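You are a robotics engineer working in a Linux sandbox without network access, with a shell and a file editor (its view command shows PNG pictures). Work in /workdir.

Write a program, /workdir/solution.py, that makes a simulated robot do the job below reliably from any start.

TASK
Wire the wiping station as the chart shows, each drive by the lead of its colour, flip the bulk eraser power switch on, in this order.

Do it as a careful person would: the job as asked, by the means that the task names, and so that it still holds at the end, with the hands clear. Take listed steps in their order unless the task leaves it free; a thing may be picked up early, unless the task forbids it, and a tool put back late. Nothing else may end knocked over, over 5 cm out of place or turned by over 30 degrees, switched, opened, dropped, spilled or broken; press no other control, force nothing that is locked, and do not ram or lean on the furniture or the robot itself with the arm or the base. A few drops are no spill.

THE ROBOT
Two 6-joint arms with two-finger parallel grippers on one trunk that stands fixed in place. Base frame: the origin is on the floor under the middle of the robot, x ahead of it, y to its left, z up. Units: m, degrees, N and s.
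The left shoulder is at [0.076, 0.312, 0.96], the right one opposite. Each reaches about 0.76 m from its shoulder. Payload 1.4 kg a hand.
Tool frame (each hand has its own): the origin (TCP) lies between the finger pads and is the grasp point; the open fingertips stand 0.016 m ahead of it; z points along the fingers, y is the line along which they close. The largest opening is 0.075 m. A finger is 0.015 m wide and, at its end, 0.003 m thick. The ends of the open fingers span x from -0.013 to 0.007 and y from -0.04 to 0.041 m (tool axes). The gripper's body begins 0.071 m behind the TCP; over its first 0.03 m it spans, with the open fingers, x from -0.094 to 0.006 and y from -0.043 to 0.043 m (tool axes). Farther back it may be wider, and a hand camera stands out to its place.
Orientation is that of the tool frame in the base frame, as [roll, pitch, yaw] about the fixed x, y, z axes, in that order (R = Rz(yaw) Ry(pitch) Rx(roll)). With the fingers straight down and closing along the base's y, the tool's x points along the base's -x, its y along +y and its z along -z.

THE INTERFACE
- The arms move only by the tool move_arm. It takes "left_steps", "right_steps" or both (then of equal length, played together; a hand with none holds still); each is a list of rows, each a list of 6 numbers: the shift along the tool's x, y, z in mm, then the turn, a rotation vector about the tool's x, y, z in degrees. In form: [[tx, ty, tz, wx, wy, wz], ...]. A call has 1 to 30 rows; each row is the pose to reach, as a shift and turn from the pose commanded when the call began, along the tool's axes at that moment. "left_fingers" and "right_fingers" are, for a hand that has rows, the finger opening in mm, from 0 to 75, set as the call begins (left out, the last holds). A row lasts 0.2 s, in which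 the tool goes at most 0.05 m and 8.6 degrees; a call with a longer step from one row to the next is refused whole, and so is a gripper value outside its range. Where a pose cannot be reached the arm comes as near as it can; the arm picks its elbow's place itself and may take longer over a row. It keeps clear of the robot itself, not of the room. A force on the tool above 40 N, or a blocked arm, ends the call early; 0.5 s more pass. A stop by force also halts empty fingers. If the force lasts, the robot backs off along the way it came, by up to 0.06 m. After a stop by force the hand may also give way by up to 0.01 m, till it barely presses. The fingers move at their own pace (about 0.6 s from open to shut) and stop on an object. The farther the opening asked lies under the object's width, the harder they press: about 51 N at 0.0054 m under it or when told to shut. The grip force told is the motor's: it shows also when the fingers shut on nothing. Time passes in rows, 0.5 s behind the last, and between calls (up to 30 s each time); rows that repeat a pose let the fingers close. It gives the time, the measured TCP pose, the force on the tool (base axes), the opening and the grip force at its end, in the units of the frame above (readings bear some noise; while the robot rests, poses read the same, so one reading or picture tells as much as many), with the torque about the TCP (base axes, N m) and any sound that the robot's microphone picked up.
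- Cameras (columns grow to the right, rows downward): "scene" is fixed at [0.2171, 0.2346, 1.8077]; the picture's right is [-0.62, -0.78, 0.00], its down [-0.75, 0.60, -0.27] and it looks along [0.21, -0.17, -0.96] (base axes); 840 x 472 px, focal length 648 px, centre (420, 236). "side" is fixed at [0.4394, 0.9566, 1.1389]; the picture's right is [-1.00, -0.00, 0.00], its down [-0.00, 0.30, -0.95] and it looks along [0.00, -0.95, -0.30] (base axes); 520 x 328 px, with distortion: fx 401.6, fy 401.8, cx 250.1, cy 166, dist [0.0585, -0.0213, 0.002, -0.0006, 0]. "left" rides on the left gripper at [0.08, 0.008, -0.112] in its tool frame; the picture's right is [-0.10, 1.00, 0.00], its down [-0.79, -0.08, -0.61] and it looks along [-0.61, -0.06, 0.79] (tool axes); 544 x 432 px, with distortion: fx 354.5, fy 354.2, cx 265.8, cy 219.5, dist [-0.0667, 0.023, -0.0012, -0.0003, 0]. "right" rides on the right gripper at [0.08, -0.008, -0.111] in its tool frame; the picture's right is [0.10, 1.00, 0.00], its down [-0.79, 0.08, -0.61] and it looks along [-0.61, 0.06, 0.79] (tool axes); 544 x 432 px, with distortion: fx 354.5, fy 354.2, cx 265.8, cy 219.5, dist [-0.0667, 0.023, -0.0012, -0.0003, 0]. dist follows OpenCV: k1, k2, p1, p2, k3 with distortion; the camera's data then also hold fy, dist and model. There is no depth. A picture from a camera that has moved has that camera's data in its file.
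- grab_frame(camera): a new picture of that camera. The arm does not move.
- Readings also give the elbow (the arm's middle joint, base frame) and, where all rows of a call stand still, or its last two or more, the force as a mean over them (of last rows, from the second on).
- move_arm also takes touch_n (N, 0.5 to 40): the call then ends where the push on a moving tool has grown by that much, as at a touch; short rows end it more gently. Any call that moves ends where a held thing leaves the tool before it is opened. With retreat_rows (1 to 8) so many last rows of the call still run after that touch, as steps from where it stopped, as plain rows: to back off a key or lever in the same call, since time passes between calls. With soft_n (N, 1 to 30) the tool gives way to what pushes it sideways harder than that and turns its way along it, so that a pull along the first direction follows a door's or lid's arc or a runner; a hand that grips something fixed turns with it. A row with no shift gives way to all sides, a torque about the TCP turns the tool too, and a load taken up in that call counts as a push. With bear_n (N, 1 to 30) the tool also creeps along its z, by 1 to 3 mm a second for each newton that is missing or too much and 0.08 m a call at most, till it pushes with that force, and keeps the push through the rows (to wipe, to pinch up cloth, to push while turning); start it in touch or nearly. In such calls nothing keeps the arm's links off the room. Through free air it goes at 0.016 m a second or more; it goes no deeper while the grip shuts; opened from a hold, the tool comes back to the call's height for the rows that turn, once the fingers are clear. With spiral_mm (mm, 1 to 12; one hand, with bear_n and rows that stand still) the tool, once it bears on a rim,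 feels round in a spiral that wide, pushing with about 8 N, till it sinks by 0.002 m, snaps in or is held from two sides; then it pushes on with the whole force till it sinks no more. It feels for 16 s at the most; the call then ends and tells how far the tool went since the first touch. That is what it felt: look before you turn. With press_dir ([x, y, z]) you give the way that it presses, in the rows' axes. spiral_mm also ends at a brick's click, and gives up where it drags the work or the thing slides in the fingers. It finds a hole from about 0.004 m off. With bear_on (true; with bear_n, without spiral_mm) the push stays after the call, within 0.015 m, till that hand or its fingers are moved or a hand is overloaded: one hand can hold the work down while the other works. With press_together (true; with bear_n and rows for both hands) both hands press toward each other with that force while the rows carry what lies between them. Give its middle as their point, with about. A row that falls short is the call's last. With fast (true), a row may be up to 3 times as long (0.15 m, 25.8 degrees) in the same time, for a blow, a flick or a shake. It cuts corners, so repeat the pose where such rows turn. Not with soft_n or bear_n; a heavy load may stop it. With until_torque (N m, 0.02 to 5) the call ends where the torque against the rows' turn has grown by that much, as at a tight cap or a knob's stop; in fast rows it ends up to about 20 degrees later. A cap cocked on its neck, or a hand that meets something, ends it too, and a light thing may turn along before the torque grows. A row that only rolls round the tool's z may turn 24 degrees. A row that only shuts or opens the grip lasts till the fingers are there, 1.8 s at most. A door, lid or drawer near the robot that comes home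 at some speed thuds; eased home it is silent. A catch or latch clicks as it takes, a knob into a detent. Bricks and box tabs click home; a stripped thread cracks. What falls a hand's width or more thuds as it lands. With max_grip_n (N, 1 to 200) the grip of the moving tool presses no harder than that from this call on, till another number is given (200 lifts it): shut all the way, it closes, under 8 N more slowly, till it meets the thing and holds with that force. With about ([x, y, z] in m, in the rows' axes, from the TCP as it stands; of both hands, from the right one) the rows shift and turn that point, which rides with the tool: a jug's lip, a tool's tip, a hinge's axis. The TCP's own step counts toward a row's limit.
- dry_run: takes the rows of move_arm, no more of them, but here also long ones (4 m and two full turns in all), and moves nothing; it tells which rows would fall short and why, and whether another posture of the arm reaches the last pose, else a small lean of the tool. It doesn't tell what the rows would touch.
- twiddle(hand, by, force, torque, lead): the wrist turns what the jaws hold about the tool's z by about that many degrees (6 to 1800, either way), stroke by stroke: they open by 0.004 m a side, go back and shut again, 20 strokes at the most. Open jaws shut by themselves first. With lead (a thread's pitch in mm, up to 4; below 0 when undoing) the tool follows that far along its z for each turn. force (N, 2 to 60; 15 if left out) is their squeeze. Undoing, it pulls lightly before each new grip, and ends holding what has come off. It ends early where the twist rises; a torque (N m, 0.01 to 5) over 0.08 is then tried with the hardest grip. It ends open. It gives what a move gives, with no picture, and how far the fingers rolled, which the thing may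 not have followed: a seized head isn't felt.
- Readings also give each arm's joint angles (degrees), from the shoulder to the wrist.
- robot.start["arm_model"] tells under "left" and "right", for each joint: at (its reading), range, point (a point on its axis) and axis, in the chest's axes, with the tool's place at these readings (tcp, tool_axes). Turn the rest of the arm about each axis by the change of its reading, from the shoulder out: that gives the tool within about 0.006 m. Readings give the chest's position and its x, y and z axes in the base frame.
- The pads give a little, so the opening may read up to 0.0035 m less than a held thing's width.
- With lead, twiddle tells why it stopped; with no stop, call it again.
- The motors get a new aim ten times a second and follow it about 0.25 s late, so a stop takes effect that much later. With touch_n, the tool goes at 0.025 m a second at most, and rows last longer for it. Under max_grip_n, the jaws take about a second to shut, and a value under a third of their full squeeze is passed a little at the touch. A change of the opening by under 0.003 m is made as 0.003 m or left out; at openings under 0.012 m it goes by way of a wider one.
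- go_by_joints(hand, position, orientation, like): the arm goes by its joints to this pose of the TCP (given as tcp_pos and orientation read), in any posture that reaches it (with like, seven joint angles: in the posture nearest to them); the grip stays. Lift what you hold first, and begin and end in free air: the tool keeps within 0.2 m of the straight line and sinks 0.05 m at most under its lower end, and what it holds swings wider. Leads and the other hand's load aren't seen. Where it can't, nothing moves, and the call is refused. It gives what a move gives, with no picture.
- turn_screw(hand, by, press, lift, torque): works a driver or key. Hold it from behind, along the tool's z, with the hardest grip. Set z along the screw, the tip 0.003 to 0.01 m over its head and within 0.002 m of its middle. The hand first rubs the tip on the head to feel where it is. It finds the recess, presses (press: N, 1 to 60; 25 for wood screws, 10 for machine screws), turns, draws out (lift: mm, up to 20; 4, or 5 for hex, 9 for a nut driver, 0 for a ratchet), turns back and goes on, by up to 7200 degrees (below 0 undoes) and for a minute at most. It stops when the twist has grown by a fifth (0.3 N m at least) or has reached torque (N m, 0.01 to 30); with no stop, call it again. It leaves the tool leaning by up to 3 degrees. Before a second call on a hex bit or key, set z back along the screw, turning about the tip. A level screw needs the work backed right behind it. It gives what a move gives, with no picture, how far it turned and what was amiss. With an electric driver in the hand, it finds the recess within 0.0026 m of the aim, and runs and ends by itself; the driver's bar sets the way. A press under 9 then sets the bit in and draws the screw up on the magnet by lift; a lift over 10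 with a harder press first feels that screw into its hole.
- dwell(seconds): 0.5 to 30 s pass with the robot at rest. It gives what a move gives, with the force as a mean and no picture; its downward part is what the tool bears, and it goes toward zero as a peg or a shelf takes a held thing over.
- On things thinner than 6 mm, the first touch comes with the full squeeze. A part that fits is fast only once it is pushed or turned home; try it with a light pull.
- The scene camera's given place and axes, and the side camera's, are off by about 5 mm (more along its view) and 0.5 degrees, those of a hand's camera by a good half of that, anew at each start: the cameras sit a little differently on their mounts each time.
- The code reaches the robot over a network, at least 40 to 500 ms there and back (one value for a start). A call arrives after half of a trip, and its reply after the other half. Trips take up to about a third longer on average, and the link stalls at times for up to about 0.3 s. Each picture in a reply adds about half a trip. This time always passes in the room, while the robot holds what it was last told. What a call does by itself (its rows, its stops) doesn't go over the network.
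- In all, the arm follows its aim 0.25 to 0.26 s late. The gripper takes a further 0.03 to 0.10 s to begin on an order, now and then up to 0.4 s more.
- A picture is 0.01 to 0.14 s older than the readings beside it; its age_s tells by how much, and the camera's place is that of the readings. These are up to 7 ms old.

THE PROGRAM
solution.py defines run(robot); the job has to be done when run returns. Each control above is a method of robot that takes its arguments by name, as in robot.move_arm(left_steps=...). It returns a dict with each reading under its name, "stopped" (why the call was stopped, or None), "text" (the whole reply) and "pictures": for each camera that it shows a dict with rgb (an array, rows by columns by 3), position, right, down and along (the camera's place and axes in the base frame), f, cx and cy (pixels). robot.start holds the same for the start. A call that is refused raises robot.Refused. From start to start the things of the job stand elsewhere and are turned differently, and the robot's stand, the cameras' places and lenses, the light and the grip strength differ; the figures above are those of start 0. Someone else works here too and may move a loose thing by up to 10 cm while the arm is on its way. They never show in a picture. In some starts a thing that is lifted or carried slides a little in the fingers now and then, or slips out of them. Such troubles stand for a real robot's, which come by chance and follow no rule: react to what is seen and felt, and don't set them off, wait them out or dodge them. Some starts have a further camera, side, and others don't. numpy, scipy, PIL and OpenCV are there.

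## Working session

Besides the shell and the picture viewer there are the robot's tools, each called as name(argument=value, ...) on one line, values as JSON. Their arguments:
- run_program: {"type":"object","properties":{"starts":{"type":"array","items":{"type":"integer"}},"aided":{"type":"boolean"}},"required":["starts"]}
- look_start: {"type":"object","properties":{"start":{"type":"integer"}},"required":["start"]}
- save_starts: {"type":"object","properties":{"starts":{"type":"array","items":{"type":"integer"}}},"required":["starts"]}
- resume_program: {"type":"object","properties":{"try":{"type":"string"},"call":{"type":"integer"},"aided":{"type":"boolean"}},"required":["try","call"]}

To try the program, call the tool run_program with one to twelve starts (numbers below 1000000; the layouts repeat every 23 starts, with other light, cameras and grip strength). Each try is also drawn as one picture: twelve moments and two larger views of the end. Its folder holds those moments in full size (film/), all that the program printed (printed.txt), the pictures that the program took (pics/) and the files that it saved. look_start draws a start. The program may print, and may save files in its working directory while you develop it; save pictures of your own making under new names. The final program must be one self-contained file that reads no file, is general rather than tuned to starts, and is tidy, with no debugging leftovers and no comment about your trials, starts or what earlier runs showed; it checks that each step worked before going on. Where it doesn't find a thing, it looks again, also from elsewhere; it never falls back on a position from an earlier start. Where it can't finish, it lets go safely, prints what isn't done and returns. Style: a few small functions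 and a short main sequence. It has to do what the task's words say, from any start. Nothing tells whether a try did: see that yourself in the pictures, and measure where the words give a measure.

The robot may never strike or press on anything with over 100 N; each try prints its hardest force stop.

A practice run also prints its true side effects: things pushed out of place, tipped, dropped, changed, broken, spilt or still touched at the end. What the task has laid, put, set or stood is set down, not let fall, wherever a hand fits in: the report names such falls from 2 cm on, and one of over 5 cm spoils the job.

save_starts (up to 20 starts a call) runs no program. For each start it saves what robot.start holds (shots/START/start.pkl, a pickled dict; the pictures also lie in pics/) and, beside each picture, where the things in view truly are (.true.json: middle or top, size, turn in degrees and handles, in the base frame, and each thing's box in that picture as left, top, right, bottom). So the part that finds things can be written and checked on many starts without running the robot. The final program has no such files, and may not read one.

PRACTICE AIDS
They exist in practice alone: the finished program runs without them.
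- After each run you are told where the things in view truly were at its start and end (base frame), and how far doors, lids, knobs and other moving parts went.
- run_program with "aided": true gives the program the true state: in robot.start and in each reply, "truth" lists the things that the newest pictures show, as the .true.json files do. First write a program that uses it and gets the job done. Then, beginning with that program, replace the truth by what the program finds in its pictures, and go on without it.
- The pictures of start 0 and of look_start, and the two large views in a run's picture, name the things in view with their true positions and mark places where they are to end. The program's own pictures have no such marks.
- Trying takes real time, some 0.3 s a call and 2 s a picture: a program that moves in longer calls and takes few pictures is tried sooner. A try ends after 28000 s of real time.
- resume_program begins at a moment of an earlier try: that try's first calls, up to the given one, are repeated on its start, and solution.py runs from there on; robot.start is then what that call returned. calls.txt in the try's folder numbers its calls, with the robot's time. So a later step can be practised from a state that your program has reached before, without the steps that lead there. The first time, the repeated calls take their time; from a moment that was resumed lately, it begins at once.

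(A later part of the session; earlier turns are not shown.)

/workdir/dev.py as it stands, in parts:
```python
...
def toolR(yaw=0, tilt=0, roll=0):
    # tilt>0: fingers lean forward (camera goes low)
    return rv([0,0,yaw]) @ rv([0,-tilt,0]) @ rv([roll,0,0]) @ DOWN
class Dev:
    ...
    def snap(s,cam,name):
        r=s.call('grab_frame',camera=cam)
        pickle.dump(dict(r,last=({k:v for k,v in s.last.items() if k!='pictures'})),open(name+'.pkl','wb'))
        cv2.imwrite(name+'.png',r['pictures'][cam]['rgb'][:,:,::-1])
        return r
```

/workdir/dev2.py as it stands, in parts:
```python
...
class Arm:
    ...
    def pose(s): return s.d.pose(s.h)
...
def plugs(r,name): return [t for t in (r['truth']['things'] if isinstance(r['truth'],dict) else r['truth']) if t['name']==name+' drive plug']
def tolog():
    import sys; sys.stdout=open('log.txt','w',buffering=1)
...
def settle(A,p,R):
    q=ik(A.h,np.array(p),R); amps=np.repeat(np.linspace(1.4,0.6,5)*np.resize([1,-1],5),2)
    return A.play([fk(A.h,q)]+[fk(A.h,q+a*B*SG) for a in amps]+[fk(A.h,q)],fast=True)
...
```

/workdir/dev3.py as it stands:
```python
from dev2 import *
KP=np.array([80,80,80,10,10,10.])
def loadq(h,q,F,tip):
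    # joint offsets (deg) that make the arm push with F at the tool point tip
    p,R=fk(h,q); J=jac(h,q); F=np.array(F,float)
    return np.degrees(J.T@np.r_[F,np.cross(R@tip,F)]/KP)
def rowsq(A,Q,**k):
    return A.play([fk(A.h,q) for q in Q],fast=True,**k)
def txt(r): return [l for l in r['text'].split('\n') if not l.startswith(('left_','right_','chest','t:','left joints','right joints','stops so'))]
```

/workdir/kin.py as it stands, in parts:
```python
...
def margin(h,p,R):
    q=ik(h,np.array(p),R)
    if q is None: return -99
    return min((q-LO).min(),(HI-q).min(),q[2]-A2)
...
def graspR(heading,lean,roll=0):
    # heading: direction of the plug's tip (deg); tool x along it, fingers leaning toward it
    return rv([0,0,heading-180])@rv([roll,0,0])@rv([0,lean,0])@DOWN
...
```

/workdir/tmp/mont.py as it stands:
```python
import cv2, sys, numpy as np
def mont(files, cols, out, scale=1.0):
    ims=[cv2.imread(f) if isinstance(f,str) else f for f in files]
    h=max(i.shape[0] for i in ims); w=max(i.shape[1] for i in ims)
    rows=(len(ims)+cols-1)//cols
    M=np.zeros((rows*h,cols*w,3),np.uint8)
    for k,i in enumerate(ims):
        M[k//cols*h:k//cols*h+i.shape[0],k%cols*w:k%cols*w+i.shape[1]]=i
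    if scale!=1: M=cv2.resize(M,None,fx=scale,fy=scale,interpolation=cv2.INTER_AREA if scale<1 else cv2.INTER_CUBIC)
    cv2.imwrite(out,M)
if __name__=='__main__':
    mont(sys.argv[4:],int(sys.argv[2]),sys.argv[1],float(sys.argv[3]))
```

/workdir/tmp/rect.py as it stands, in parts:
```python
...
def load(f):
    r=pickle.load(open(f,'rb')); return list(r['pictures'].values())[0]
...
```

```bash
cd /workdir && cat runs/013_start4/log.txt
```

```text
left t=42.1 p=[0.6004 0.0698 0.8725] m-c=[-1.2 -0.1 -3. ] rot=[ 0.1  0.4 -0. ] F=[-1.3, 0.5, -0.3] w=0.0161 dJ=[-0.   0.2  0.1  0.1 -0.2  0.1] stop=None
[ 0  0 -4] tip [-5.7  2.2 -3. ] rot [ 0.5  1.3 -0.2] [0.79, -1.16, 4.21] []
   plug [0.606, 0.071, 0.866] 95.0 2 in tool [-5.2 -1.5  7.9] tool [  3.8   0.6 -52.7]
[ 1.5  0.  -4. ] tip [-4.9  2.9 -2.5] rot [ 0.5  1.2 -0.1] None []
[-1.5  0.  -4. ] tip [-6.2  0.9 -3.1] rot [ 0.5  1.4 -0.4] None []
[ 2.5  0.  -4. ] tip [-4.5  3.1 -2.5] rot [0.5 1.2 0. ] None []
[-2.5  0.  -4. ] tip [-6.8 -0.2 -3.2] rot [ 0.5  1.4 -0.5] None []
[ 3.5  0.  -4. ] tip [-4.3  2.9 -2.7] rot [0.4 1.1 0. ] None []
[-3.5  0.  -4. ] tip [-6.  -0.3 -3.6] rot [ 0.3  1.2 -0.4] None []
[ 4.5  0.  -4. ] tip [-0.2  5.3 -2.4] rot [0.1 0.5 0.4] None []
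[-4.5  0.  -4. ] tip [-3.6  1.3 -3.9] rot [ 0.2  1.  -0.2] None []
[ 5.5  0.  -4. ] tip [ 2.4  5.2 -1.9] rot [-0.1 -0.   0.5] None []
[-5.5  0.  -4. ] tip [-2.8  0.7 -4.6] rot [ 0.3  0.6 -0. ] None []
   plug [0.612, 0.073, 0.866] 96.0 2 in tool [-8.6  1.6  9.9] tool [  4.    0.4 -53.4]
[0 0 0] tip [ 0.3  2.5 -1.9] rot [0.2 0.  0.4] None []
left t=57.5 p=[0.601  0.071  0.8695] m-c=[-0.6  1.1 -6. ] rot=[0.1 0.7 0.1] F=[1.3, 0.6, -0.6] w=0.0161 dJ=[ 0.2  0.7 -0.2  0.3 -0.2  0.2] stop=None
[ 0  0 -4] tip [-3.5  1.5 -3. ] rot [0.5 1.3 0. ] [1.0, -0.07, 3.93] []
[ 0  1 -4] tip [-2.6  4.  -2.8] rot [0.6 1.3 0.3] None []
[ 0 -1 -4] tip [-3.4  0.4 -2.9] rot [ 0.3  1.3 -0.1] None []
[ 0.   1.5 -4. ] tip [-2.2  5.2 -2.9] rot [0.6 1.2 0.3] None []
[ 0.  -1.5 -4. ] tip [-3.4  0.2 -3.2] rot [ 0.4  1.1 -0.2] None []
[ 0  2 -4] tip [-1.7  5.5 -2.8] rot [0.8 1.1 0.5] None []
[ 0 -2 -4] tip [-3.3  0.  -3.1] rot [ 0.4  1.  -0.1] None []
[ 0.   2.5 -4. ] tip [-1.3  5.8 -3.1] rot [0.8 0.8 0.3] None []
[ 0.  -2.5 -4. ] tip [-2.9 -0.3 -2.8] rot [ 0.4  0.7 -0.3] None []
[ 0  3 -4] tip [-1.2  6.2 -3.3] rot [0.9 0.8 0.4] None []
[ 0 -3 -4] tip [-2. -1. -3.] rot [ 0.1  0.3 -0.3] None []
[ 0.   3.5 -4. ] tip [-0.2  8.8 -3.5] rot [1.2 0.2 1. ] None []
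[ 0.  -3.5 -4. ] tip [-2.1 -0.2 -3.1] rot [ 0.3  0.3 -0.2] None []
   plug [0.611, 0.073, 0.866] 96.0 2 in tool [-6.5  2.6  9.7] tool [  3.8   0.3 -53.7]
[0 0 0] tip [-0.5  2.4 -1.8] rot [0.4 0.  0.3] None []
left t=74.6 p=[0.6001 0.0707 0.8688] m-c=[-1.5  0.8 -6.7] rot=[ 0.4  0.7 -0.1] F=[-1.7, 1.0, -1.6] w=0.0161 dJ=[-0.   0.6  0.1  0.1  0.  -0. ] stop=None
[ 0  0 -7] tip [-4.5  1.1 -4. ] rot [ 0.6  1.3 -0.3] [1.51, -0.61, 5.86] []
   plug [0.609, 0.072, 0.866] 95.0 2 in tool [-7.1  0.5  8.9] tool [  3.7   0.7 -52.7]
[ 1.5  0.  -7. ] tip [-3.2  3.1 -3.9] rot [ 0.6  1.3 -0. ] None []
[-1.5  0.  -7. ] tip [-4.9  0.8 -4.3] rot [ 0.6  1.4 -0.3] None []
[ 2.5  0.  -7. ] tip [-2.8  3.8 -3.8] rot [0.6 1.2 0.1] None []
[-2.5  0.  -7. ] tip [-5.1  0.6 -4.4] rot [ 0.5  1.1 -0.4] None []
[ 3.5  0.  -7. ] tip [-2.4  4.1 -3.6] rot [0.5 0.8 0.2] None []
[-3.5  0.  -7. ] tip [-6.2  0.6 -5.4] rot [ 0.6  1.4 -0.4] None []
[ 4.5  0.  -7. ] tip [-2.4  4.1 -3.3] rot [0.5 0.7 0.2] None []
[-4.5  0.  -7. ] tip [-6.6  0.3 -5.5] rot [ 0.7  1.4 -0.4] None []
[ 5.5  0.  -7. ] tip [-2.2  4.3 -3. ] rot [0.6 0.6 0.4] None []
[-5.5  0.  -7. ] tip [-6.6  0.6 -5.9] rot [ 0.8  1.4 -0.4] None []
   plug [0.609, 0.072, 0.866] 96.0 2 in tool [-9.9  0.9  9.4] tool [  3.6   0.9 -52.6]
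[0 0 0] tip [-3.   0.9 -1.7] rot [0.5 0.3 0.1] None []
left t=89.9 p=[0.5998 0.0703 0.8704] m-c=[-1.8  0.4 -5.1] rot=[0.3 0.5 0.1] F=[-1.4, 0.2, -0.6] w=0.0161 dJ=[-0.   0.4  0.2  0.1  0.   0.1] stop=None
[ 0  0 -7] tip [-5.3  2.7 -4.2] rot [ 0.6  1.6 -0.1] [-0.18, -0.29, 6.99] []
[ 0  1 -7] tip [-5.2  3.9 -4. ] rot [0.8 1.7 0. ] None []
[ 0 -1 -7] tip [-6.   0.1 -4.4] rot [ 0.6  1.5 -0.4] None []
[ 0.   1.5 -7. ] tip [-5.   4.4 -4.1] rot [0.9 1.5 0.1] None []
[ 0.  -1.5 -7. ] tip [-6.1 -0.4 -4. ] rot [ 0.5  1.5 -0.5] None []
[ 0  2 -7] tip [-4.6  4.7 -4. ] rot [0.9 1.4 0.1] None []
[ 0 -2 -7] tip [-5.9 -0.9 -4.3] rot [ 0.5  1.4 -0.6] None []
[ 0.   2.5 -7. ] tip [-4.3  5.  -4.1] rot [0.9 1.4 0.2] None []
[ 0.  -2.5 -7. ] tip [-5.9 -0.8 -4. ] rot [ 0.5  1.3 -0.5] None []
[ 0  3 -7] tip [-4.   5.2 -4.1] rot [1.  1.3 0.1] None []
[ 0 -3 -7] tip [-5.7 -1.  -3.9] rot [ 0.4  1.3 -0.7] None []
[ 0.   3.5 -7. ] tip [-4.   5.9 -4.3] rot [1.  1.3 0.2] None []
[ 0.  -3.5 -7. ] tip [-5.6 -1.2 -3.9] rot [ 0.4  1.3 -0.6] None []
   plug [0.608, 0.072, 0.866] 95.0 2 in tool [-7.2  2.7  9.2] tool [  3.4   0.5 -52.7]
[0 0 0] tip [-3.   2.8 -1.7] rot [0.5 0.8 0. ] None []
```

```bash
cd /workdir
cat > solution.py <<'E'
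import sys, os
sys.path.insert(0,'/workdir')
from dev3 import *
def run(robot):
    tolog()
    d=Dev(robot); L=Arm(d,'left'); rng=np.random.default_rng(1)
    R0=toolR(4,54); p=np.array([0.5796,0.0659,0.8725]); L.cp,L.cR=p,R0
    tip=np.array([0.0132,0,0.0222]); S=np.array([0.585,0.0697,0.844]); Y=rv([0,0,4])
    def Q(t,R,F=(0,0,0)):
        q=ik('left',t-R@tip,R); return q+loadq('left',q,Y@np.array(F,float),tip)
    def tilt(roll,pitch): return Y@rv([roll,0,0])@rv([0,pitch,0])@Y.T@R0
    def show(n,R):
        r=d.snap('left',n); t=min(plugs(r,'green'),key=lambda t:np.linalg.norm(t['centre']-S))
        ax=L.pose()[1]@R0.T@[0,0,1]; e=(np.array(t['centre'])-ax*0.0215-S)*1000
        print('   ',n,'tip err',e.round(1),'tilt',t['tilt'],'yaw',t['yaw']); return e
    for k in range(8):
        roll,pitch=(8,5) if k%2==0 else (8,0)
        R=tilt(roll,pitch)   # roll>0: the -y end is low
        off=np.array([-0.003+rng.uniform(-.002,.002),0.003+rng.uniform(-.0015,.0015),0]); print(k,roll,pitch,off*1000)
        t=S+off+[0.002,-0.001,0.004]
        settle(L,t+[0,0,0.006]-R@tip,R)
        rowsq(L,[Q(t,R,[0,0,-f]) for f in (1,2.5,4,4)],quiet=True); show(f'{k}a',R)
        r=rowsq(L,[Q(t,R,[f,0,-4]) for f in (2,3,3.5,4,4.5,5,5.5,6,6.5,6.5)],quiet=True); show(f'{k}b',R)
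        r=rowsq(L,[Q(t,R,[1,-f,-4]) for f in (2,3,4,5,6,6)],quiet=True); print(txt(r)); show(f'{k}c',R)
        r=rowsq(L,[Q(t,tilt(roll*(1-a),pitch*(1-a)),[1*(1-a),-3*(1-a/2),-4-5*a]) for a in (.25,.5,.75,1)]+[Q(t,R0,[0,0,-9])]*2+[Q(t,R0,[0,0,-2])],quiet=True); print(txt(r)); e=show(f'{k}d',R0)
        for f in (4,7,10):
            if e[2]<-1: rowsq(L,[Q(t,R0,[0,0,f])]*2+[Q(t+[0,0,0.01],R0)],quiet=True); e=show('x',R0)
        rowsq(L,[Q(t+[0,0,0.015],R0)]*2,quiet=True)
E
```

```text
(no output)
```

resume_program(try="010_start4", call=28, aided=true)

```text
start 4: the program ran to its end; ended at 146 s after 96 calls; force stops 0; side effects: wiping green lead a is still touched; picture: runs/014_start4/film.png
truly, at the start (base frame, m): red drive lead middle [0.599, 0.374, 0.743]; red drive plug middle [0.564, 0.275, 0.745], turned 174.0 degrees; red drive plug middle [0.614, 0.27, 0.745], turned 174.0 degrees; yellow drive lead middle [0.393, 0.376, 0.743]; yellow drive plug middle [0.361, 0.275, 0.745], turned 176.0 degrees; yellow drive plug middle [0.411, 0.272, 0.745], turned 176.0 degrees; green drive lead middle [0.481, 0.391, 0.743]; green drive plug middle [0.458, 0.288, 0.745], turned -180.0 degrees; green drive plug middle [0.508, 0.289, 0.745], turned -180.0 degrees; blue drive lead middle [0.607, -0.291, 0.743]; blue drive plug middle [0.578, -0.19, 0.745], turned 3.0 degrees; blue drive plug middle [0.628, -0.188, 0.745], turned 3.0 degrees; white drive lead middle [0.35, -0.23, 0.743]; white drive plug middle [0.343, -0.125, 0.745], turned -10.0 degrees; white drive plug middle [0.393, -0.134, 0.745], turned -10.0 degrees; orange drive lead middle [0.514, -0.268, 0.743]
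truly, at the end (base frame, m): red drive lead middle [0.599, 0.374, 0.743]; red drive plug middle [0.564, 0.275, 0.745], turned 174.0 degrees; red drive plug middle [0.614, 0.27, 0.745], turned 174.0 degrees; yellow drive lead middle [0.393, 0.376, 0.743]; yellow drive plug middle [0.361, 0.275, 0.745], turned 176.0 degrees; yellow drive plug middle [0.411, 0.272, 0.745], turned 176.0 degrees; green drive lead middle [0.632, 0.14, 0.851]; green drive plug middle [0.579, 0.068, 0.871], turned 95.0 degrees; green drive plug middle [0.548, 0.198, 0.751], turned -114.0 degrees; blue drive lead middle [0.607, -0.291, 0.743]; blue drive plug middle [0.578, -0.19, 0.745], turned 3.0 degrees; blue drive plug middle [0.628, -0.188, 0.745], turned 3.0 degrees; white drive lead middle [0.35, -0.23, 0.743]; white drive plug middle [0.343, -0.125, 0.745], turned -10.0 degrees; white drive plug middle [0.393, -0.134, 0.745], turned -10.0 degrees; orange drive lead middle [0.514, -0.268, 0.743]
```

```bash
cd /workdir && grep -v "^left\|^\[\]" runs/014_start4/log.txt
```

```text
0 8 5 [-2.9527  4.3514  0.    ]
    0a tip err [-6.5  3.3  0.9] tilt 9 yaw 95.0
    0b tip err [8.6 5.7 7.7] tilt 5 yaw 97.0
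    0c tip err [ -9.4 -27.6  -1.3] tilt 7 yaw 92.0
    0d tip err [-13.9 -24.4 -12.5] tilt 5 yaw 91.0
    x tip err [-4.1 -1.9  6.5] tilt 3 yaw 95.0
1 8 0 [-4.4234  4.3459  0.    ]
    1a tip err [-7.7  4.5  0.7] tilt 6 yaw 95.0
    1b tip err [4.2 5.9 6.7] tilt 5 yaw 96.0
    1c tip err [-11.6 -28.5  -0.5] tilt 2 yaw 91.0
    1d tip err [-18.  -21.9 -10.5] tilt 4 yaw 92.0
    x tip err [-4.  -1.9  1.5] tilt 3 yaw 95.0
2 8 5 [-3.7527  2.77    0.    ]
    2a tip err [-7.6  2.3  0.9] tilt 9 yaw 95.0
    2b tip err [10.9  2.6 11.7] tilt 5 yaw 97.0
    2c tip err [-10.3 -35.9   0.6] tilt 6 yaw 91.0
    2d tip err [-10.6 -18.5  -5.5] tilt 5 yaw 92.0
    x tip err [-6.1 -1.9  2.5] tilt 3 yaw 95.0
3 8 0 [-1.6892  2.7276  0.    ]
    3a tip err [-5.8  2.6  0.8] tilt 7 yaw 95.0
    3b tip err [8.3 5.9 7.7] tilt 5 yaw 96.0
    3c tip err [ -8.5 -27.4  -1.5] tilt 2 yaw 91.0
    3d tip err [-14.  -21.9 -10.5] tilt 4 yaw 92.0
    x tip err [-3.2 -1.8  0.5] tilt 3 yaw 95.0
4 8 5 [-2.8016  1.5827  0.    ]
    4a tip err [-7.7  1.3  0.9] tilt 9 yaw 95.0
    4b tip err [9.6 0.6 7.7] tilt 5 yaw 96.0
    4c tip err [ -7.3 -28.5  -0.3] tilt 6 yaw 92.0
    4d tip err [-12.8 -24.4 -12.5] tilt 5 yaw 92.0
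    x tip err [-7.1 -5.8  3.5] tilt 3 yaw 95.0
5 8 0 [-1.9859  3.1144  0.    ]
    5a tip err [-6.9  0.5  0.8] tilt 6 yaw 95.0
    5b tip err [9.4 2.7 9.6] tilt 4 yaw 96.0
    5c tip err [ -9.6 -36.8   0.5] tilt 2 yaw 90.0
    5d tip err [ -9.6 -18.4  -6.5] tilt 5 yaw 92.0
    x tip err [-5.  -3.9  3.5] tilt 3 yaw 95.0
6 8 5 [-3.6811  3.8653  0.    ]
    6a tip err [-8.6  4.3  0.9] tilt 9 yaw 95.0
    6b tip err [6.6 3.6 7.7] tilt 5 yaw 96.0
    6c tip err [-10.4 -27.6  -0.3] tilt 7 yaw 91.0
    6d tip err [-14.8 -24.4 -11.5] tilt 5 yaw 91.0
    x tip err [-5.1 -1.9  0.5] tilt 3 yaw 95.0
7 8 0 [-3.7872  2.8605  0.    ]
    7a tip err [-8.7  2.5  0.7] tilt 6 yaw 95.0
    7b tip err [3.2 3.9 5.7] tilt 4 yaw 96.0
    7c tip err [-10.5 -28.5  -0.5] tilt 2 yaw 91.0
    7d tip err [-17.  -21.8 -10.5] tilt 4 yaw 92.0
    x tip err [-1.7 -4.   9.5] tilt 3 yaw 95.0
```

```bash
cd /workdir
cat > solution.py <<'E'
import sys, os
sys.path.insert(0,'/workdir')
from dev3 import *
def run(robot):
    tolog(); t0=time.time()
    d=Dev(robot); L=Arm(d,'left'); rng=np.random.default_rng(1)
    R0=toolR(4,54); p=np.array([0.5796,0.0659,0.8725]); L.cp,L.cR=p,R0
    tip=np.array([0.0132,0,0.0222]); S=np.array([0.585,0.0697,0.844]); Y=rv([0,0,4])
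    def Q(t,R,F=(0,0,0)):
        q=ik('left',t-R@tip,R); return q+loadq('left',q,Y@np.array(F,float),tip)
    def tilt(roll,pitch): return Y@rv([roll,0,0])@rv([0,pitch,0])@Y.T@R0
    def show(n,R):
        r=d.snap('left',n); t=min(plugs(r,'green'),key=lambda t:np.linalg.norm(t['centre']-S))
        ax=L.pose()[1]@R0.T@[0,0,1]; e=(np.array(t['centre'])-ax*0.0215-S)*1000
        print('   ',n,'tip err',e.round(1),'read',((L.pose()[0]+L.pose()[1]@tip-S)*1000).round(1),'tilt',t['tilt'],'yaw',t['yaw'],round(time.time()-t0),d.last['t']); return e
    for k,(roll,pitch,oy) in enumerate([(0,0,0),(0,0,1.5),(0,0,-1.5),(0,-5,0),(0,-5,1.5),(0,-5,-1.5),(8,-4,2),(8,-4,3.5),(8,0,2),(8,0,3.5)]):
        R=tilt(roll,pitch)   # roll>0: the -y end is low
        off=np.array([0.0035,oy/1000,0]); print(k,roll,pitch,off*1000)
        t=S+off+[0.003,-0.001,0.0]
        settle(L,t+[0,0,0.007]-R@tip,R)
        rowsq(L,[Q(t,R,[0,0,-f]) for f in (0,2,4,4)],quiet=True); show(f'{k}a',R)
        r=rowsq(L,[Q(t,R,[-f,0,-4]) for f in (3,5,7,9,11,13,13)]+[Q(t-[0.004,0,0],R,[0,0,-4])],quiet=True); e=show(f'{k}b',R)
        t=t-[0.004,0,0]
        if roll:
            r=rowsq(L,[Q(t,R,[0,-2.5,-f]) for f in (4,0,0,6,0,0,6,0,0,6)],quiet=True); print(txt(r)); show(f'{k}c',R)
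        r=rowsq(L,[Q(t,tilt(roll*(1-a),pitch*(1-a)),[0,0,-4-5*a]) for a in (.33,.66,1)]+[Q(t,R0,[0,0,-9])]*2+[Q(t,R0,[0,0,-2])],quiet=True); print(txt(r)); e=show(f'{k}d',R0)
        for f in (4,7,10):
            if e[2]<-1: rowsq(L,[Q(t,R0,[0,0,f])]*2+[Q(t+[0,0,0.01],R0)],quiet=True); e=show('x',R0)
        rowsq(L,[Q(t+[0,0,0.015],R0)],quiet=True)
E
```

```text
(no output)
```

resume_program(try="010_start4", call=28, aided=true)

```text
start 4: the program ran to its end; ended at 172 s after 130 calls; force stops 0; side effects: wiping green lead a is still touched; picture: runs/015_start4/film.png
truly, at the start (base frame, m): red drive lead middle [0.599, 0.374, 0.743]; red drive plug middle [0.564, 0.275, 0.745], turned 174.0 degrees; red drive plug middle [0.614, 0.27, 0.745], turned 174.0 degrees; yellow drive lead middle [0.393, 0.376, 0.743]; yellow drive plug middle [0.361, 0.275, 0.745], turned 176.0 degrees; yellow drive plug middle [0.411, 0.272, 0.745], turned 176.0 degrees; green drive lead middle [0.481, 0.391, 0.743]; green drive plug middle [0.458, 0.288, 0.745], turned -180.0 degrees; green drive plug middle [0.508, 0.289, 0.745], turned -180.0 degrees; blue drive lead middle [0.607, -0.291, 0.743]; blue drive plug middle [0.578, -0.19, 0.745], turned 3.0 degrees; blue drive plug middle [0.628, -0.188, 0.745], turned 3.0 degrees; white drive lead middle [0.35, -0.23, 0.743]; white drive plug middle [0.343, -0.125, 0.745], turned -10.0 degrees; white drive plug middle [0.393, -0.134, 0.745], turned -10.0 degrees; orange drive lead middle [0.514, -0.268, 0.743]
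truly, at the end (base frame, m): red drive lead middle [0.599, 0.374, 0.743]; red drive plug middle [0.564, 0.275, 0.745], turned 174.0 degrees; red drive plug middle [0.614, 0.27, 0.745], turned 174.0 degrees; yellow drive lead middle [0.393, 0.376, 0.743]; yellow drive plug middle [0.361, 0.275, 0.745], turned 176.0 degrees; yellow drive plug middle [0.411, 0.272, 0.745], turned 176.0 degrees; green drive lead middle [0.636, 0.14, 0.845]; green drive plug middle [0.585, 0.07, 0.862], turned 95.0 degrees; green drive plug middle [0.547, 0.199, 0.752], turned -119.0 degrees; blue drive lead middle [0.607, -0.291, 0.743]; blue drive plug middle [0.578, -0.19, 0.745], turned 3.0 degrees; blue drive plug middle [0.628, -0.188, 0.745], turned 3.0 degrees; white drive lead middle [0.35, -0.23, 0.743]; white drive plug middle [0.343, -0.125, 0.745], turned -10.0 degrees; white drive plug middle [0.393, -0.134, 0.745], turned -10.0 degrees; orange drive lead middle [0.514, -0.268, 0.743]
```

```bash
cd /workdir && grep -v "^left\|^\[\]" runs/015_start4/log.txt
```

```text
0 0 0 [3.5 0.  0. ]
    0a tip err [-0.6  0.6 -1.5] read [-0.3  1.6 -2.7] tilt 2 yaw 95.0 20 43.6
    0b tip err [-0.6  0.5 -1.5] read [-0.6  1.1 -3.3] tilt 2 yaw 95.0 29 45.9
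    0d tip err [-0.4  0.5 -2.5] read [-0.3  0.5 -3.2] tilt 2 yaw 95.0 37 47.8
    x tip err [-0.4  0.5 -2.5] read [ 0.3  0.5 -2. ] tilt 2 yaw 95.0 42 49.2
    x tip err [-0.4  0.5 -2.5] read [-0.1 -0.4 -2. ] tilt 2 yaw 95.0 47 50.5
    x tip err [ 7.9 -5.  19.5] read [ 9.3 -4.4 20.7] tilt 4 yaw 95.0 54 51.8
1 0 0 [3.5 1.5 0. ]
    1a tip err [ 0.5  1.5 -0.5] read [ 1.2  1.7 -2.2] tilt 2 yaw 95.0 78 57.0
    1b tip err [-0.5  0.5 -1.5] read [-0.9  1.  -2.9] tilt 2 yaw 95.0 87 59.3
    1d tip err [-0.4  0.5 -2.5] read [-0.6  0.4 -3. ] tilt 2 yaw 95.0 95 61.2
    x tip err [-0.3  0.4 -2.5] read [ 0.6  1.3 -2.1] tilt 2 yaw 95.0 100 62.5
    x tip err [-0.3  0.4 -1.5] read [ 0.4  0.8 -1.8] tilt 2 yaw 95.0 105 63.7
    x tip err [ 9.2 -4.2 26.5] read [11.8 -4.3 27.3] tilt 4 yaw 96.0 112 65.0
2 0 0 [ 3.5 -1.5  0. ]
    2a tip err [ 0.5 -1.6 -0.5] read [ 0.4 -0.6 -1.8] tilt 2 yaw 95.0 136 70.2
    2b tip err [-1.5 -2.4 -0.5] read [-2.  -2.3 -1.7] tilt 2 yaw 95.0 147 72.5
    2d tip err [-1.3 -2.5 -0.5] read [-0.8 -1.  -1.2] tilt 2 yaw 95.0 155 74.4
3 0 -5 [3.5 0.  0. ]
    3a tip err [ 2.4 -1.4  0.6] read [ 3.   0.5 -1.9] tilt 4 yaw 95.0 183 79.6
    3b tip err [-0.5 -2.3 -0.4] read [-0.1 -0.5 -2.6] tilt 4 yaw 95.0 195 81.9
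    3d tip err [-1.9 -1.6 -0.5] read [-0.3 -0.3 -1.4] tilt 2 yaw 95.0 204 83.8
4 0 -5 [3.5 1.5 0. ]
    4a tip err [ 0.3 -1.3 -0.5] read [ 0.6  0.8 -2.3] tilt 4 yaw 94.0 227 89.0
    4b tip err [-0.5 -0.4 -1.4] read [ 0.   0.2 -3.2] tilt 4 yaw 95.0 237 91.3
    4d tip err [ 0.1 -0.7 -2.5] read [ 0.1  0.9 -3.2] tilt 2 yaw 95.0 246 93.2
    x tip err [-1.1  0.5  0.5] read [0.6 1.2 0.8] tilt 2 yaw 95.0 251 94.5
5 0 -5 [ 3.5 -1.5  0. ]
    5a tip err [-0.8  0.8 -1.5] read [ 0.6  1.5 -3.8] tilt 3 yaw 95.0 274 99.7
    5b tip err [-0.6  0.8 -2.5] read [-0.7 -0.7 -4.3] tilt 4 yaw 95.0 283 102.2
    5d tip err [ 0.1  0.5 -2.5] read [ 0.1  1.1 -3.3] tilt 2 yaw 96.0 293 104.1
    x tip err [-0.1  0.5 -1.5] read [ 0.6  1.2 -1. ] tilt 2 yaw 96.0 298 105.4
    x tip err [-0.1  0.5 -0.5] read [ 0.1  0.2 -0.3] tilt 2 yaw 96.0 303 106.7
6 8 -4 [3.5 2.  0. ]
    6a tip err [-0.2  0.5 -1.2] read [ 0.4  1.4 -2.7] tilt 7 yaw 95.0 326 111.9
    6b tip err [-0.1  0.5 -2.2] read [ 0.   0.7 -3.3] tilt 7 yaw 95.0 335 114.3
    6c tip err [-0.1  0.4 -2.3] read [-1.  -2.8 -3.9] tilt 7 yaw 95.0 345 117.0
    6d tip err [-0.  -0.1 -3.5] read [ 0.9  1.7 -4.6] tilt 1 yaw 95.0 354 118.9
    x tip err [-0.  -0.3 -3.5] read [ 1.   1.8 -3.4] tilt 1 yaw 95.0 360 120.1
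    x tip err [-0.1 -0.3 -3.5] read [ 1.   1.9 -3.3] tilt 1 yaw 95.0 365 121.4
    x tip err [-0.2  0.5 -3.5] read [ 1.2  2.3 -3.4] tilt 2 yaw 95.0 371 122.9
7 8 -4 [3.5 3.5 0. ]
    7a tip err [-0.3  0.2 -3.3] read [ 0.4  1.3 -4.6] tilt 6 yaw 94.0 394 128.1
    7b tip err [-0.2  0.3 -3.3] read [-0.6 -0.1 -4.7] tilt 6 yaw 95.0 404 130.4
    7c tip err [-0.2  0.2 -3.3] read [-0.8 -2.4 -5.2] tilt 6 yaw 95.0 414 133.1
    7d tip err [-0.1 -0.1 -3.5] read [ 0.8  2.  -5. ] tilt 1 yaw 95.0 424 135.0
    x tip err [-0.1 -0.2 -3.5] read [ 1.6  2.1 -3.5] tilt 1 yaw 95.0 430 136.3
    x tip err [-0.1  0.6 -3.5] read [ 1.5  2.2 -3.3] tilt 1 yaw 95.0 436 137.6
    x tip err [-0.2  0.5 -3.5] read [ 1.4  2.3 -3.2] tilt 2 yaw 95.0 442 139.0
8 8 0 [3.5 2.  0. ]
    8a tip err [ 0.1  0.1 -3.3] read [-0.3  0.5 -4.4] tilt 6 yaw 95.0 463 144.2
    8b tip err [-0.7  0.2 -3.3] read [-0.7 -0.1 -4.4] tilt 6 yaw 95.0 472 146.5
    8c tip err [-0.5  0.2 -3.3] read [-1.3 -2.4 -4.8] tilt 6 yaw 95.0 482 149.2
    8d tip err [-0.1 -0.1 -3.5] read [ 0.6  2.1 -4.6] tilt 1 yaw 95.0 490 151.0
    x tip err [-0.1 -0.2 -3.5] read [ 1.3  2.1 -3.5] tilt 1 yaw 95.0 495 152.3
    x tip err [-0.   0.7 -3.5] read [ 1.   2.1 -3.1] tilt 1 yaw 95.0 501 153.6
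    x tip err [-0.2  0.5 -3.5] read [ 1.3  2.5 -3.2] tilt 2 yaw 95.0 507 155.1
9 8 0 [3.5 3.5 0. ]
    9a tip err [ 0.2  0.1 -3.3] read [ 0.   1.2 -4.4] tilt 6 yaw 95.0 527 160.3
    9b tip err [-0.6  0.2 -3.3] read [ 0.2  1.7 -4.6] tilt 6 yaw 95.0 534 162.6
    9c tip err [-0.6  0.1 -3.3] read [-1.  -2.1 -4.8] tilt 6 yaw 95.0 544 165.3
    9d tip err [-0.1 -0.2 -3.5] read [ 0.8  1.9 -4.7] tilt 1 yaw 95.0 554 167.2
    x tip err [-0.1  0.8 -3.5] read [ 1.2  1.9 -3.2] tilt 1 yaw 95.0 559 168.5
    x tip err [-0.1  0.7 -3.5] read [ 1.5  2.3 -3.2] tilt 1 yaw 95.0 566 169.7
    x tip err [-0.1  0.6 -3.5] read [ 1.2  2.2 -2.9] tilt 1 yaw 95.0 574 171.1
```

```bash
cd /workdir
python3 tmp/mont.py tmp/a.png 3 0.9 runs/005_start4/r{0,1,2,3,4,5}.png runs/005_start4/c{1,3,5}.png; cat runs/005_start4/solution.py; cat tmp/rect.py
```

```text
import sys, os
sys.path.insert(0,'/workdir')
from dev2 import *
def find(pic,guess):
    im,K=undist(pic); hsv=cv2.cvtColor(im,cv2.COLOR_RGB2HSV)
    m=((hsv[...,0]>45)&(hsv[...,0]<80)&(hsv[...,1]>80)).astype(np.uint8)
    m=cv2.morphologyEx(m,cv2.MORPH_OPEN,np.ones((17,17),np.uint8))
    n,l,st,c=cv2.connectedComponentsWithStats(m); out=[]
    for u in c[1:]:
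        ray=camR(pic)@np.linalg.inv(K)@np.r_[u,1]; out.append(pic['position']+ray*(0.748-pic['position'][2])/ray[2])
    return min(out,key=lambda p:np.linalg.norm(p-guess))
def show(r): print('   ',[(t['centre'],t['yaw'],t['tilt']) for t in plugs(r,'green')])
def run(robot):
    d=Dev(robot); L=Arm(d,'left'); Rr=Arm(d,'right')
    Rr.go([0.30,-0.30,1.0],toolR(0,0))
    for i,(p,yaw,t) in enumerate([([0.44,0.06,0.90],-10,10),([0.50,0.10,0.93],-20,25),([0.50,0.03,0.90],0,35),([0.42,0.03,0.84],0,40),([0.52,0.10,0.86],-45,25),([0.46,0.15,0.84],-70,20)]):
        L.go(p,toolR(yaw,t),hold=1); d.snap('left',f'v{i}')
    g=np.array([0.458,0.29,0.745])
    R=graspR(-90,35)
    L.go([0.46,0.29,0.90],R,fingers=36)
    L.go(g+[0,0,0.035],R); r=d.snap('left','g0')
    tip=R@[0,0,0.012]
    c=find(r['pictures']['left'],g); q,Q=L.pose()
    L.go(np.r_[(c-tip)[:2],0.735],touch_n=6,step=10)
    L.go(L.cp,fingers=0,hold=3)
    L.go(L.cp+[0,0,0.2])
    L.go([0.42,0.25,1.15],graspR(-90,10));
    for i in range(8):
        r=d.snap('scene',f'c{i}'); show(r); d.call('dwell',seconds=0.5)
    d.snap('left','g1'); d.snap('side','s1')
    L.go([0.42,0.05,1.2],toolR(-45,20))
    Rr.go([0.36,-0.05,0.95],toolR(30,50))
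    for i,(yaw,t) in enumerate([(-45,20),(-45,55),(0,55),(-90,20),(-90,-20),(20,0)]):
        L.go([0.42,0.05,1.2],toolR(yaw,t),hold=5)
        r=d.snap('right',f'r{i}'); show(r); d.snap('side',f'sd{i}'); r=d.snap('scene',f'sc{i}'); show(r)
import sys; sys.path.insert(0,'/workdir'); sys.path.insert(0,'/workdir/tmp')
from dev2 import *
from mont import mont
def load(f):
    r=pickle.load(open(f,'rb')); return list(r['pictures'].values())[0]
def rect(pic,z,x0,x1,y0,y1,res):
    im,K=undist(pic)
    X,Y=np.meshgrid(np.arange(x1,x0,-res),np.arange(y1,y0,-res),indexing='ij')
    P=(np.stack([X,Y,X*0+z],-1)-pic['position'])@camR(pic)@K.T
    o=cv2.remap(im,(P[...,0]/P[...,2]).astype('f'),(P[...,1]/P[...,2]).astype('f'),cv2.INTER_CUBIC)[...,::-1].copy()
    for x in np.arange(x0,x1,0.02): cv2.putText(o,f'{x:.2f}',(0,int((x1-x)/res)),0,0.4,(0,0,255)); o[int((x1-x)/res)-1,::6]=(0,0,255)
    for y in np.arange(y0,y1,0.02): cv2.putText(o,f'{y:.2f}',(int((y1-y)/res),12),0,0.4,(0,0,255)); o[::6,int((y1-y)/res)-1]=(0,0,255)
    return o
if __name__=='__main__':
    R='runs/005_start4/'
    mont([rect(load(R+'v0.pkl'),0.76,0.36,0.52,-0.12,0.22,0.0004),rect(load(R+'v3.pkl'),0.76,0.36,0.52,-0.12,0.22,0.0004),rect(load(R+'v1.pkl'),0.82,0.50,0.66,-0.12,0.22,0.0004),rect(load(R+'v2.pkl'),0.82,0.50,0.66,-0.12,0.22,0.0004)],2,'tmp/a.png')
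```

View /workdir/tmp/a.png

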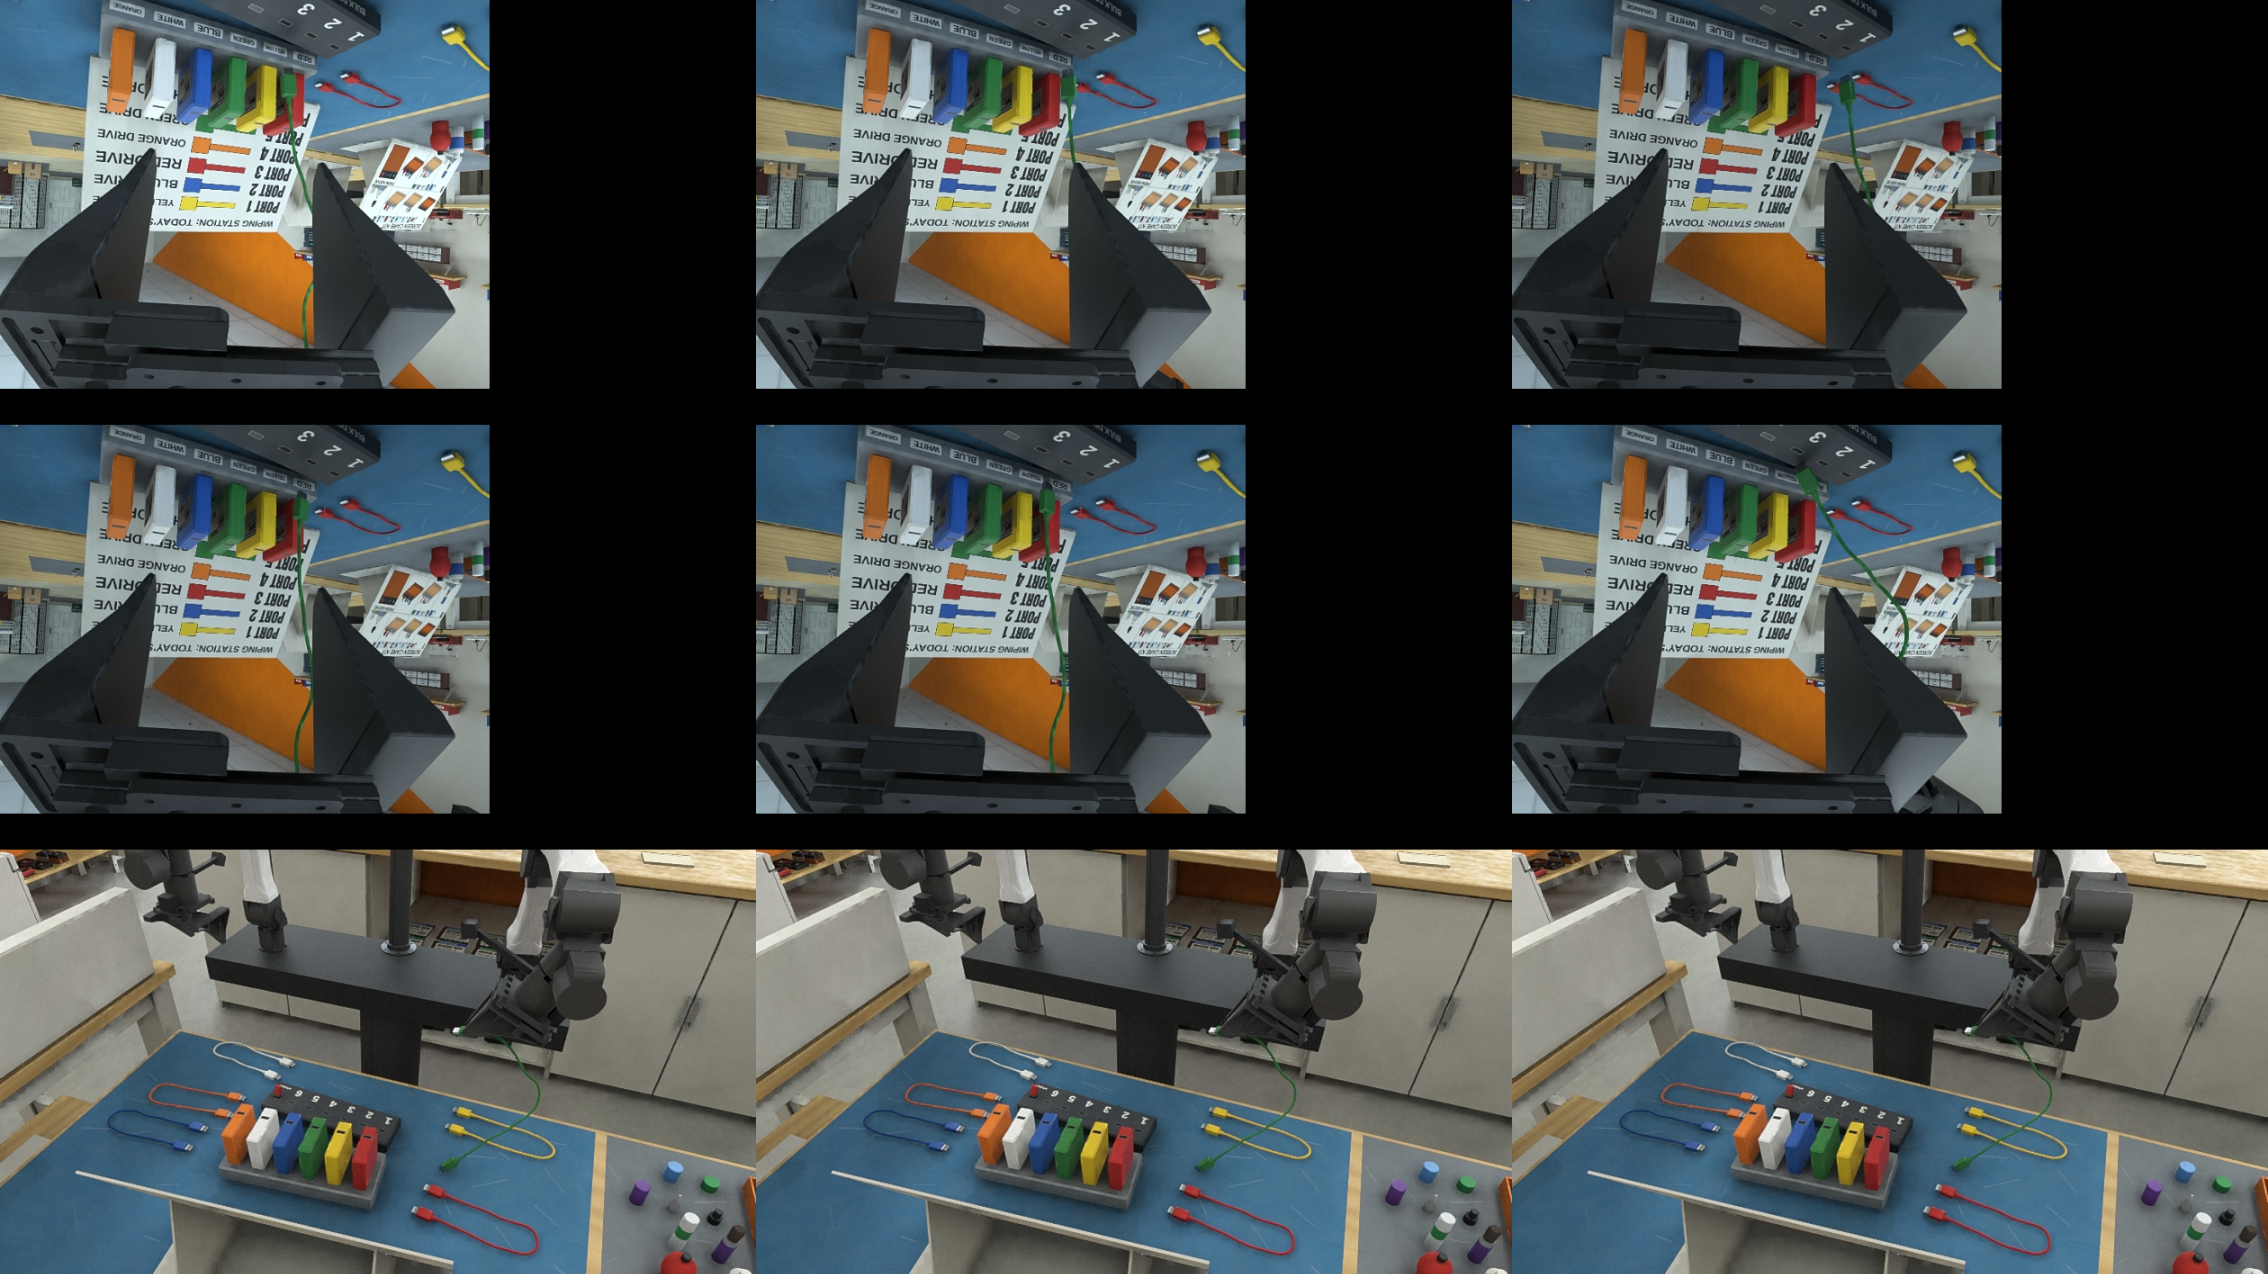

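```bash
cd /workdir && cat > tmp/t.py <<'E'
import sys; sys.path.insert(0,'/workdir')
from dev2 import *
import glob
for s in range(23):
    T={}
    for f in glob.glob(f'shots/{s}/pics/*.true.json'):
        for t in json.load(open(f))['things']: T[(t['name'],tuple(t['centre']))]=t
    out=[]
    for col in 'yellow green red white blue'.split():
        P=[t for t in T.values() if t['name']==col+' drive plug']
        if not P: out.append(col[0]+' none'); continue
        t=min(P,key=lambda t:t['centre'][0]); h='left' if t['centre'][1]>0 else 'right'
        m=[]
        for roll in (0,10,20):
            m.append(int(max(margin(h,np.array(t['centre'])-graspR(t['yaw']+90,35,sg*roll)@[0,0,.012],graspR(t['yaw']+90,35,sg*roll)) for sg in (1,-1))))
        out.append(f"{col[0]}{len(P)} {t['centre'][0]:.2f},{t['centre'][1]:.2f},{(t['yaw']+270)%360-180:4.0f} {m}")
    print(s,' | '.join(out))
E
python3 tmp/t.py
```

```text
0 y2 0.38,0.29, -82 [45, 47, 41] | g2 0.38,0.20, -88 [35, 35, 35] | r2 0.57,0.26, -74 [22, 22, 22] | w2 0.37,-0.17,  94 [34, 35, 35] | b2 0.45,-0.24,  90 [42, 43, 43]
1 y2 0.36,0.23, -90 [44, 44, 36] | g2 0.47,0.24, -91 [42, 43, 44] | r2 0.46,0.31, -82 [44, 45, 45] | w2 0.38,-0.20,  97 [43, 45, 43] | b2 0.61,-0.10,  73 [0, 0, 1]
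2 y2 0.35,0.11, -65 [-18, -17, -16] | g2 0.49,0.23, -63 [5, 6, 7] | r2 0.64,0.26,-116 [-99, -99, -99] | w2 0.34,-0.09,  92 [12, 13, 14] | b2 0.46,-0.22,  91 [38, 39, 39]
3 y2 0.35,0.25,-105 [47, 53, 48] | g2 0.45,0.30, -69 [27, 27, 27] | r2 0.54,0.32, -90 [16, 36, 48] | w2 0.35,-0.17,  95 [35, 36, 34] | b2 0.59,-0.14, 120 [-99, -99, -99]
4 y2 0.36,0.28, -94 [51, 52, 45] | g2 0.46,0.29, -90 [40, 50, 48] | r2 0.56,0.28, -96 [-99, 27, 46] | w2 0.34,-0.12,  80 [5, 6, 8] | b2 0.58,-0.19,  93 [14, 35, 35]
5 y2 0.37,0.30,-105 [37, 47, 49] | g2 0.47,0.27, -91 [39, 47, 48] | r2 0.62,0.27, -83 [-99, 23, 33] | w2 0.39,-0.17,  82 [20, 21, 21] | b2 0.57,-0.17,  92 [26, 32, 32]
6 y2 0.37,0.22, -92 [42, 43, 38] | g2 0.50,0.28, -71 [23, 23, 24] | r2 0.64,0.23, -84 [-99, -99, 29] | w2 0.39,-0.16,  79 [13, 14, 15] | b2 0.64,-0.12,  75 [4, 4, 5]
7 y2 0.36,0.28, -70 [30, 30, 30] | g2 0.45,0.29, -87 [44, 47, 48] | r2 0.57,0.25,-107 [-99, -99, 22] | w2 0.36,-0.17,  91 [30, 30, 30] | b2 0.58,-0.14,  66 [-4, -3, -2]
8 y2 0.39,0.28, -66 [25, 25, 25] | g2 0.49,0.25, -74 [22, 22, 23] | r2 0.59,0.28, -88 [-99, 31, 42] | w2 0.38,-0.15,  97 [34, 35, 35] | b2 0.58,-0.22, 109 [-99, -99, 18]
9 y2 0.38,0.23, -76 [25, 25, 25] | g2 0.48,0.28, -96 [31, 45, 48] | r2 0.57,0.27, -88 [17, 40, 40] | w2 0.35,-0.13,  89 [20, 20, 21] | b2 0.61,-0.14,  69 [0, 0, 1]
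10 y2 0.34,0.19, -82 [25, 25, 26] | g2 0.40,0.28, -78 [37, 38, 38] | r2 0.58,0.26, -89 [-99, 37, 41] | w2 0.37,-0.12,  68 [-10, -9, -7] | b2 0.62,-0.17,  73 [7, 8, 8]
11 y2 0.35,0.24,-118 [37, 46, 50] | g2 0.51,0.23, -90 [39, 39, 40] | r2 0.61,0.25,-125 [-99, -99, -99] | w2 0.38,-0.18,  73 [11, 11, 13] | b2 0.58,-0.21,  83 [26, 26, 26]
12 y2 0.38,0.23, -74 [24, 24, 24] | g2 0.48,0.24, -69 [14, 15, 16] | r2 0.59,0.26, -90 [-99, 31, 42] | w2 0.37,-0.13,  75 [0, 1, 3] | b2 0.57,-0.12,  94 [24, 27, 27]
13 y2 0.36,0.27,-100 [47, 53, 48] | g2 0.47,0.29, -87 [42, 46, 47] | r2 0.56,0.24, -83 [31, 31, 31] | w2 0.37,-0.11,  67 [-14, -14, -12] | b2 0.45,-0.24,  95 [43, 49, 48]
14 y2 0.38,0.28,-115 [30, 39, 48] | g2 0.49,0.29,-105 [16, 30, 44] | r2 0.64,0.25, -83 [-99, 3, 30] | w2 0.35,-0.17,  61 [-7, -6, -4] | b2 0.56,-0.20,  92 [25, 36, 36]
15 y2 0.35,0.25, -77 [34, 33, 32] | g2 0.46,0.22, -62 [2, 3, 5] | r2 0.69,0.21, -56 [-9, -7, -5] | w2 0.36,-0.18,  82 [21, 22, 22] | b2 0.62,-0.16,  81 [15, 16, 16]
16 y2 0.39,0.28, -69 [28, 28, 28] | g2 0.50,0.27,-104 [15, 31, 46] | r2 0.63,0.27, -93 [-99, -99, 12] | w2 0.38,-0.20, 101 [48, 49, 48] | b2 0.59,-0.18,  65 [-1, 0, 0]
17 y2 0.35,0.27, -63 [20, 21, 21] | g2 0.45,0.23, -72 [17, 18, 19] | r2 0.55,0.31, -91 [11, 33, 48] | w2 0.39,-0.14,  70 [-3, -2, 0] | b2 0.57,-0.22, 112 [-99, -99, 21]
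18 y2 0.39,0.23, -57 [1, 2, 4] | g2 0.49,0.23, -74 [20, 20, 21] | r2 0.61,0.25, -79 [11, 26, 26] | w2 0.36,-0.19, 101 [47, 48, 41] | b2 0.60,-0.17,  72 [6, 6, 7]
19 y2 0.38,0.26,-110 [36, 46, 49] | g2 0.48,0.29,-103 [19, 34, 47] | r2 0.58,0.26, -82 [29, 31, 31] | w2 0.36,-0.14,  60 [-18, -17, -16] | b2 0.58,-0.21, 111 [-99, -99, -99]
20 y2 0.38,0.24, -70 [21, 21, 22] | g2 0.49,0.27,-109 [13, 28, 41] | r2 0.58,0.29, -93 [-99, 17, 43] | w2 0.37,-0.14,  80 [10, 11, 12] | b2 0.59,-0.20,  98 [-99, 22, 42]
21 y2 0.38,0.26,-109 [37, 48, 49] | g2 0.51,0.26, -95 [29, 46, 48] | r2 0.50,0.32, -87 [30, 46, 48] | w2 0.38,-0.15,  86 [19, 20, 21] | b2 0.60,-0.16,  78 [12, 12, 12]
22 y2 0.35,0.26, -95 [54, 48, 41] | g2 0.50,0.26,-102 [20, 36, 48] | r2 0.65,0.25,-115 [-99, -99, -99] | w2 0.39,-0.16,  92 [30, 30, 30] | b2 0.63,-0.13, 101 [-99, -99, -99]
```

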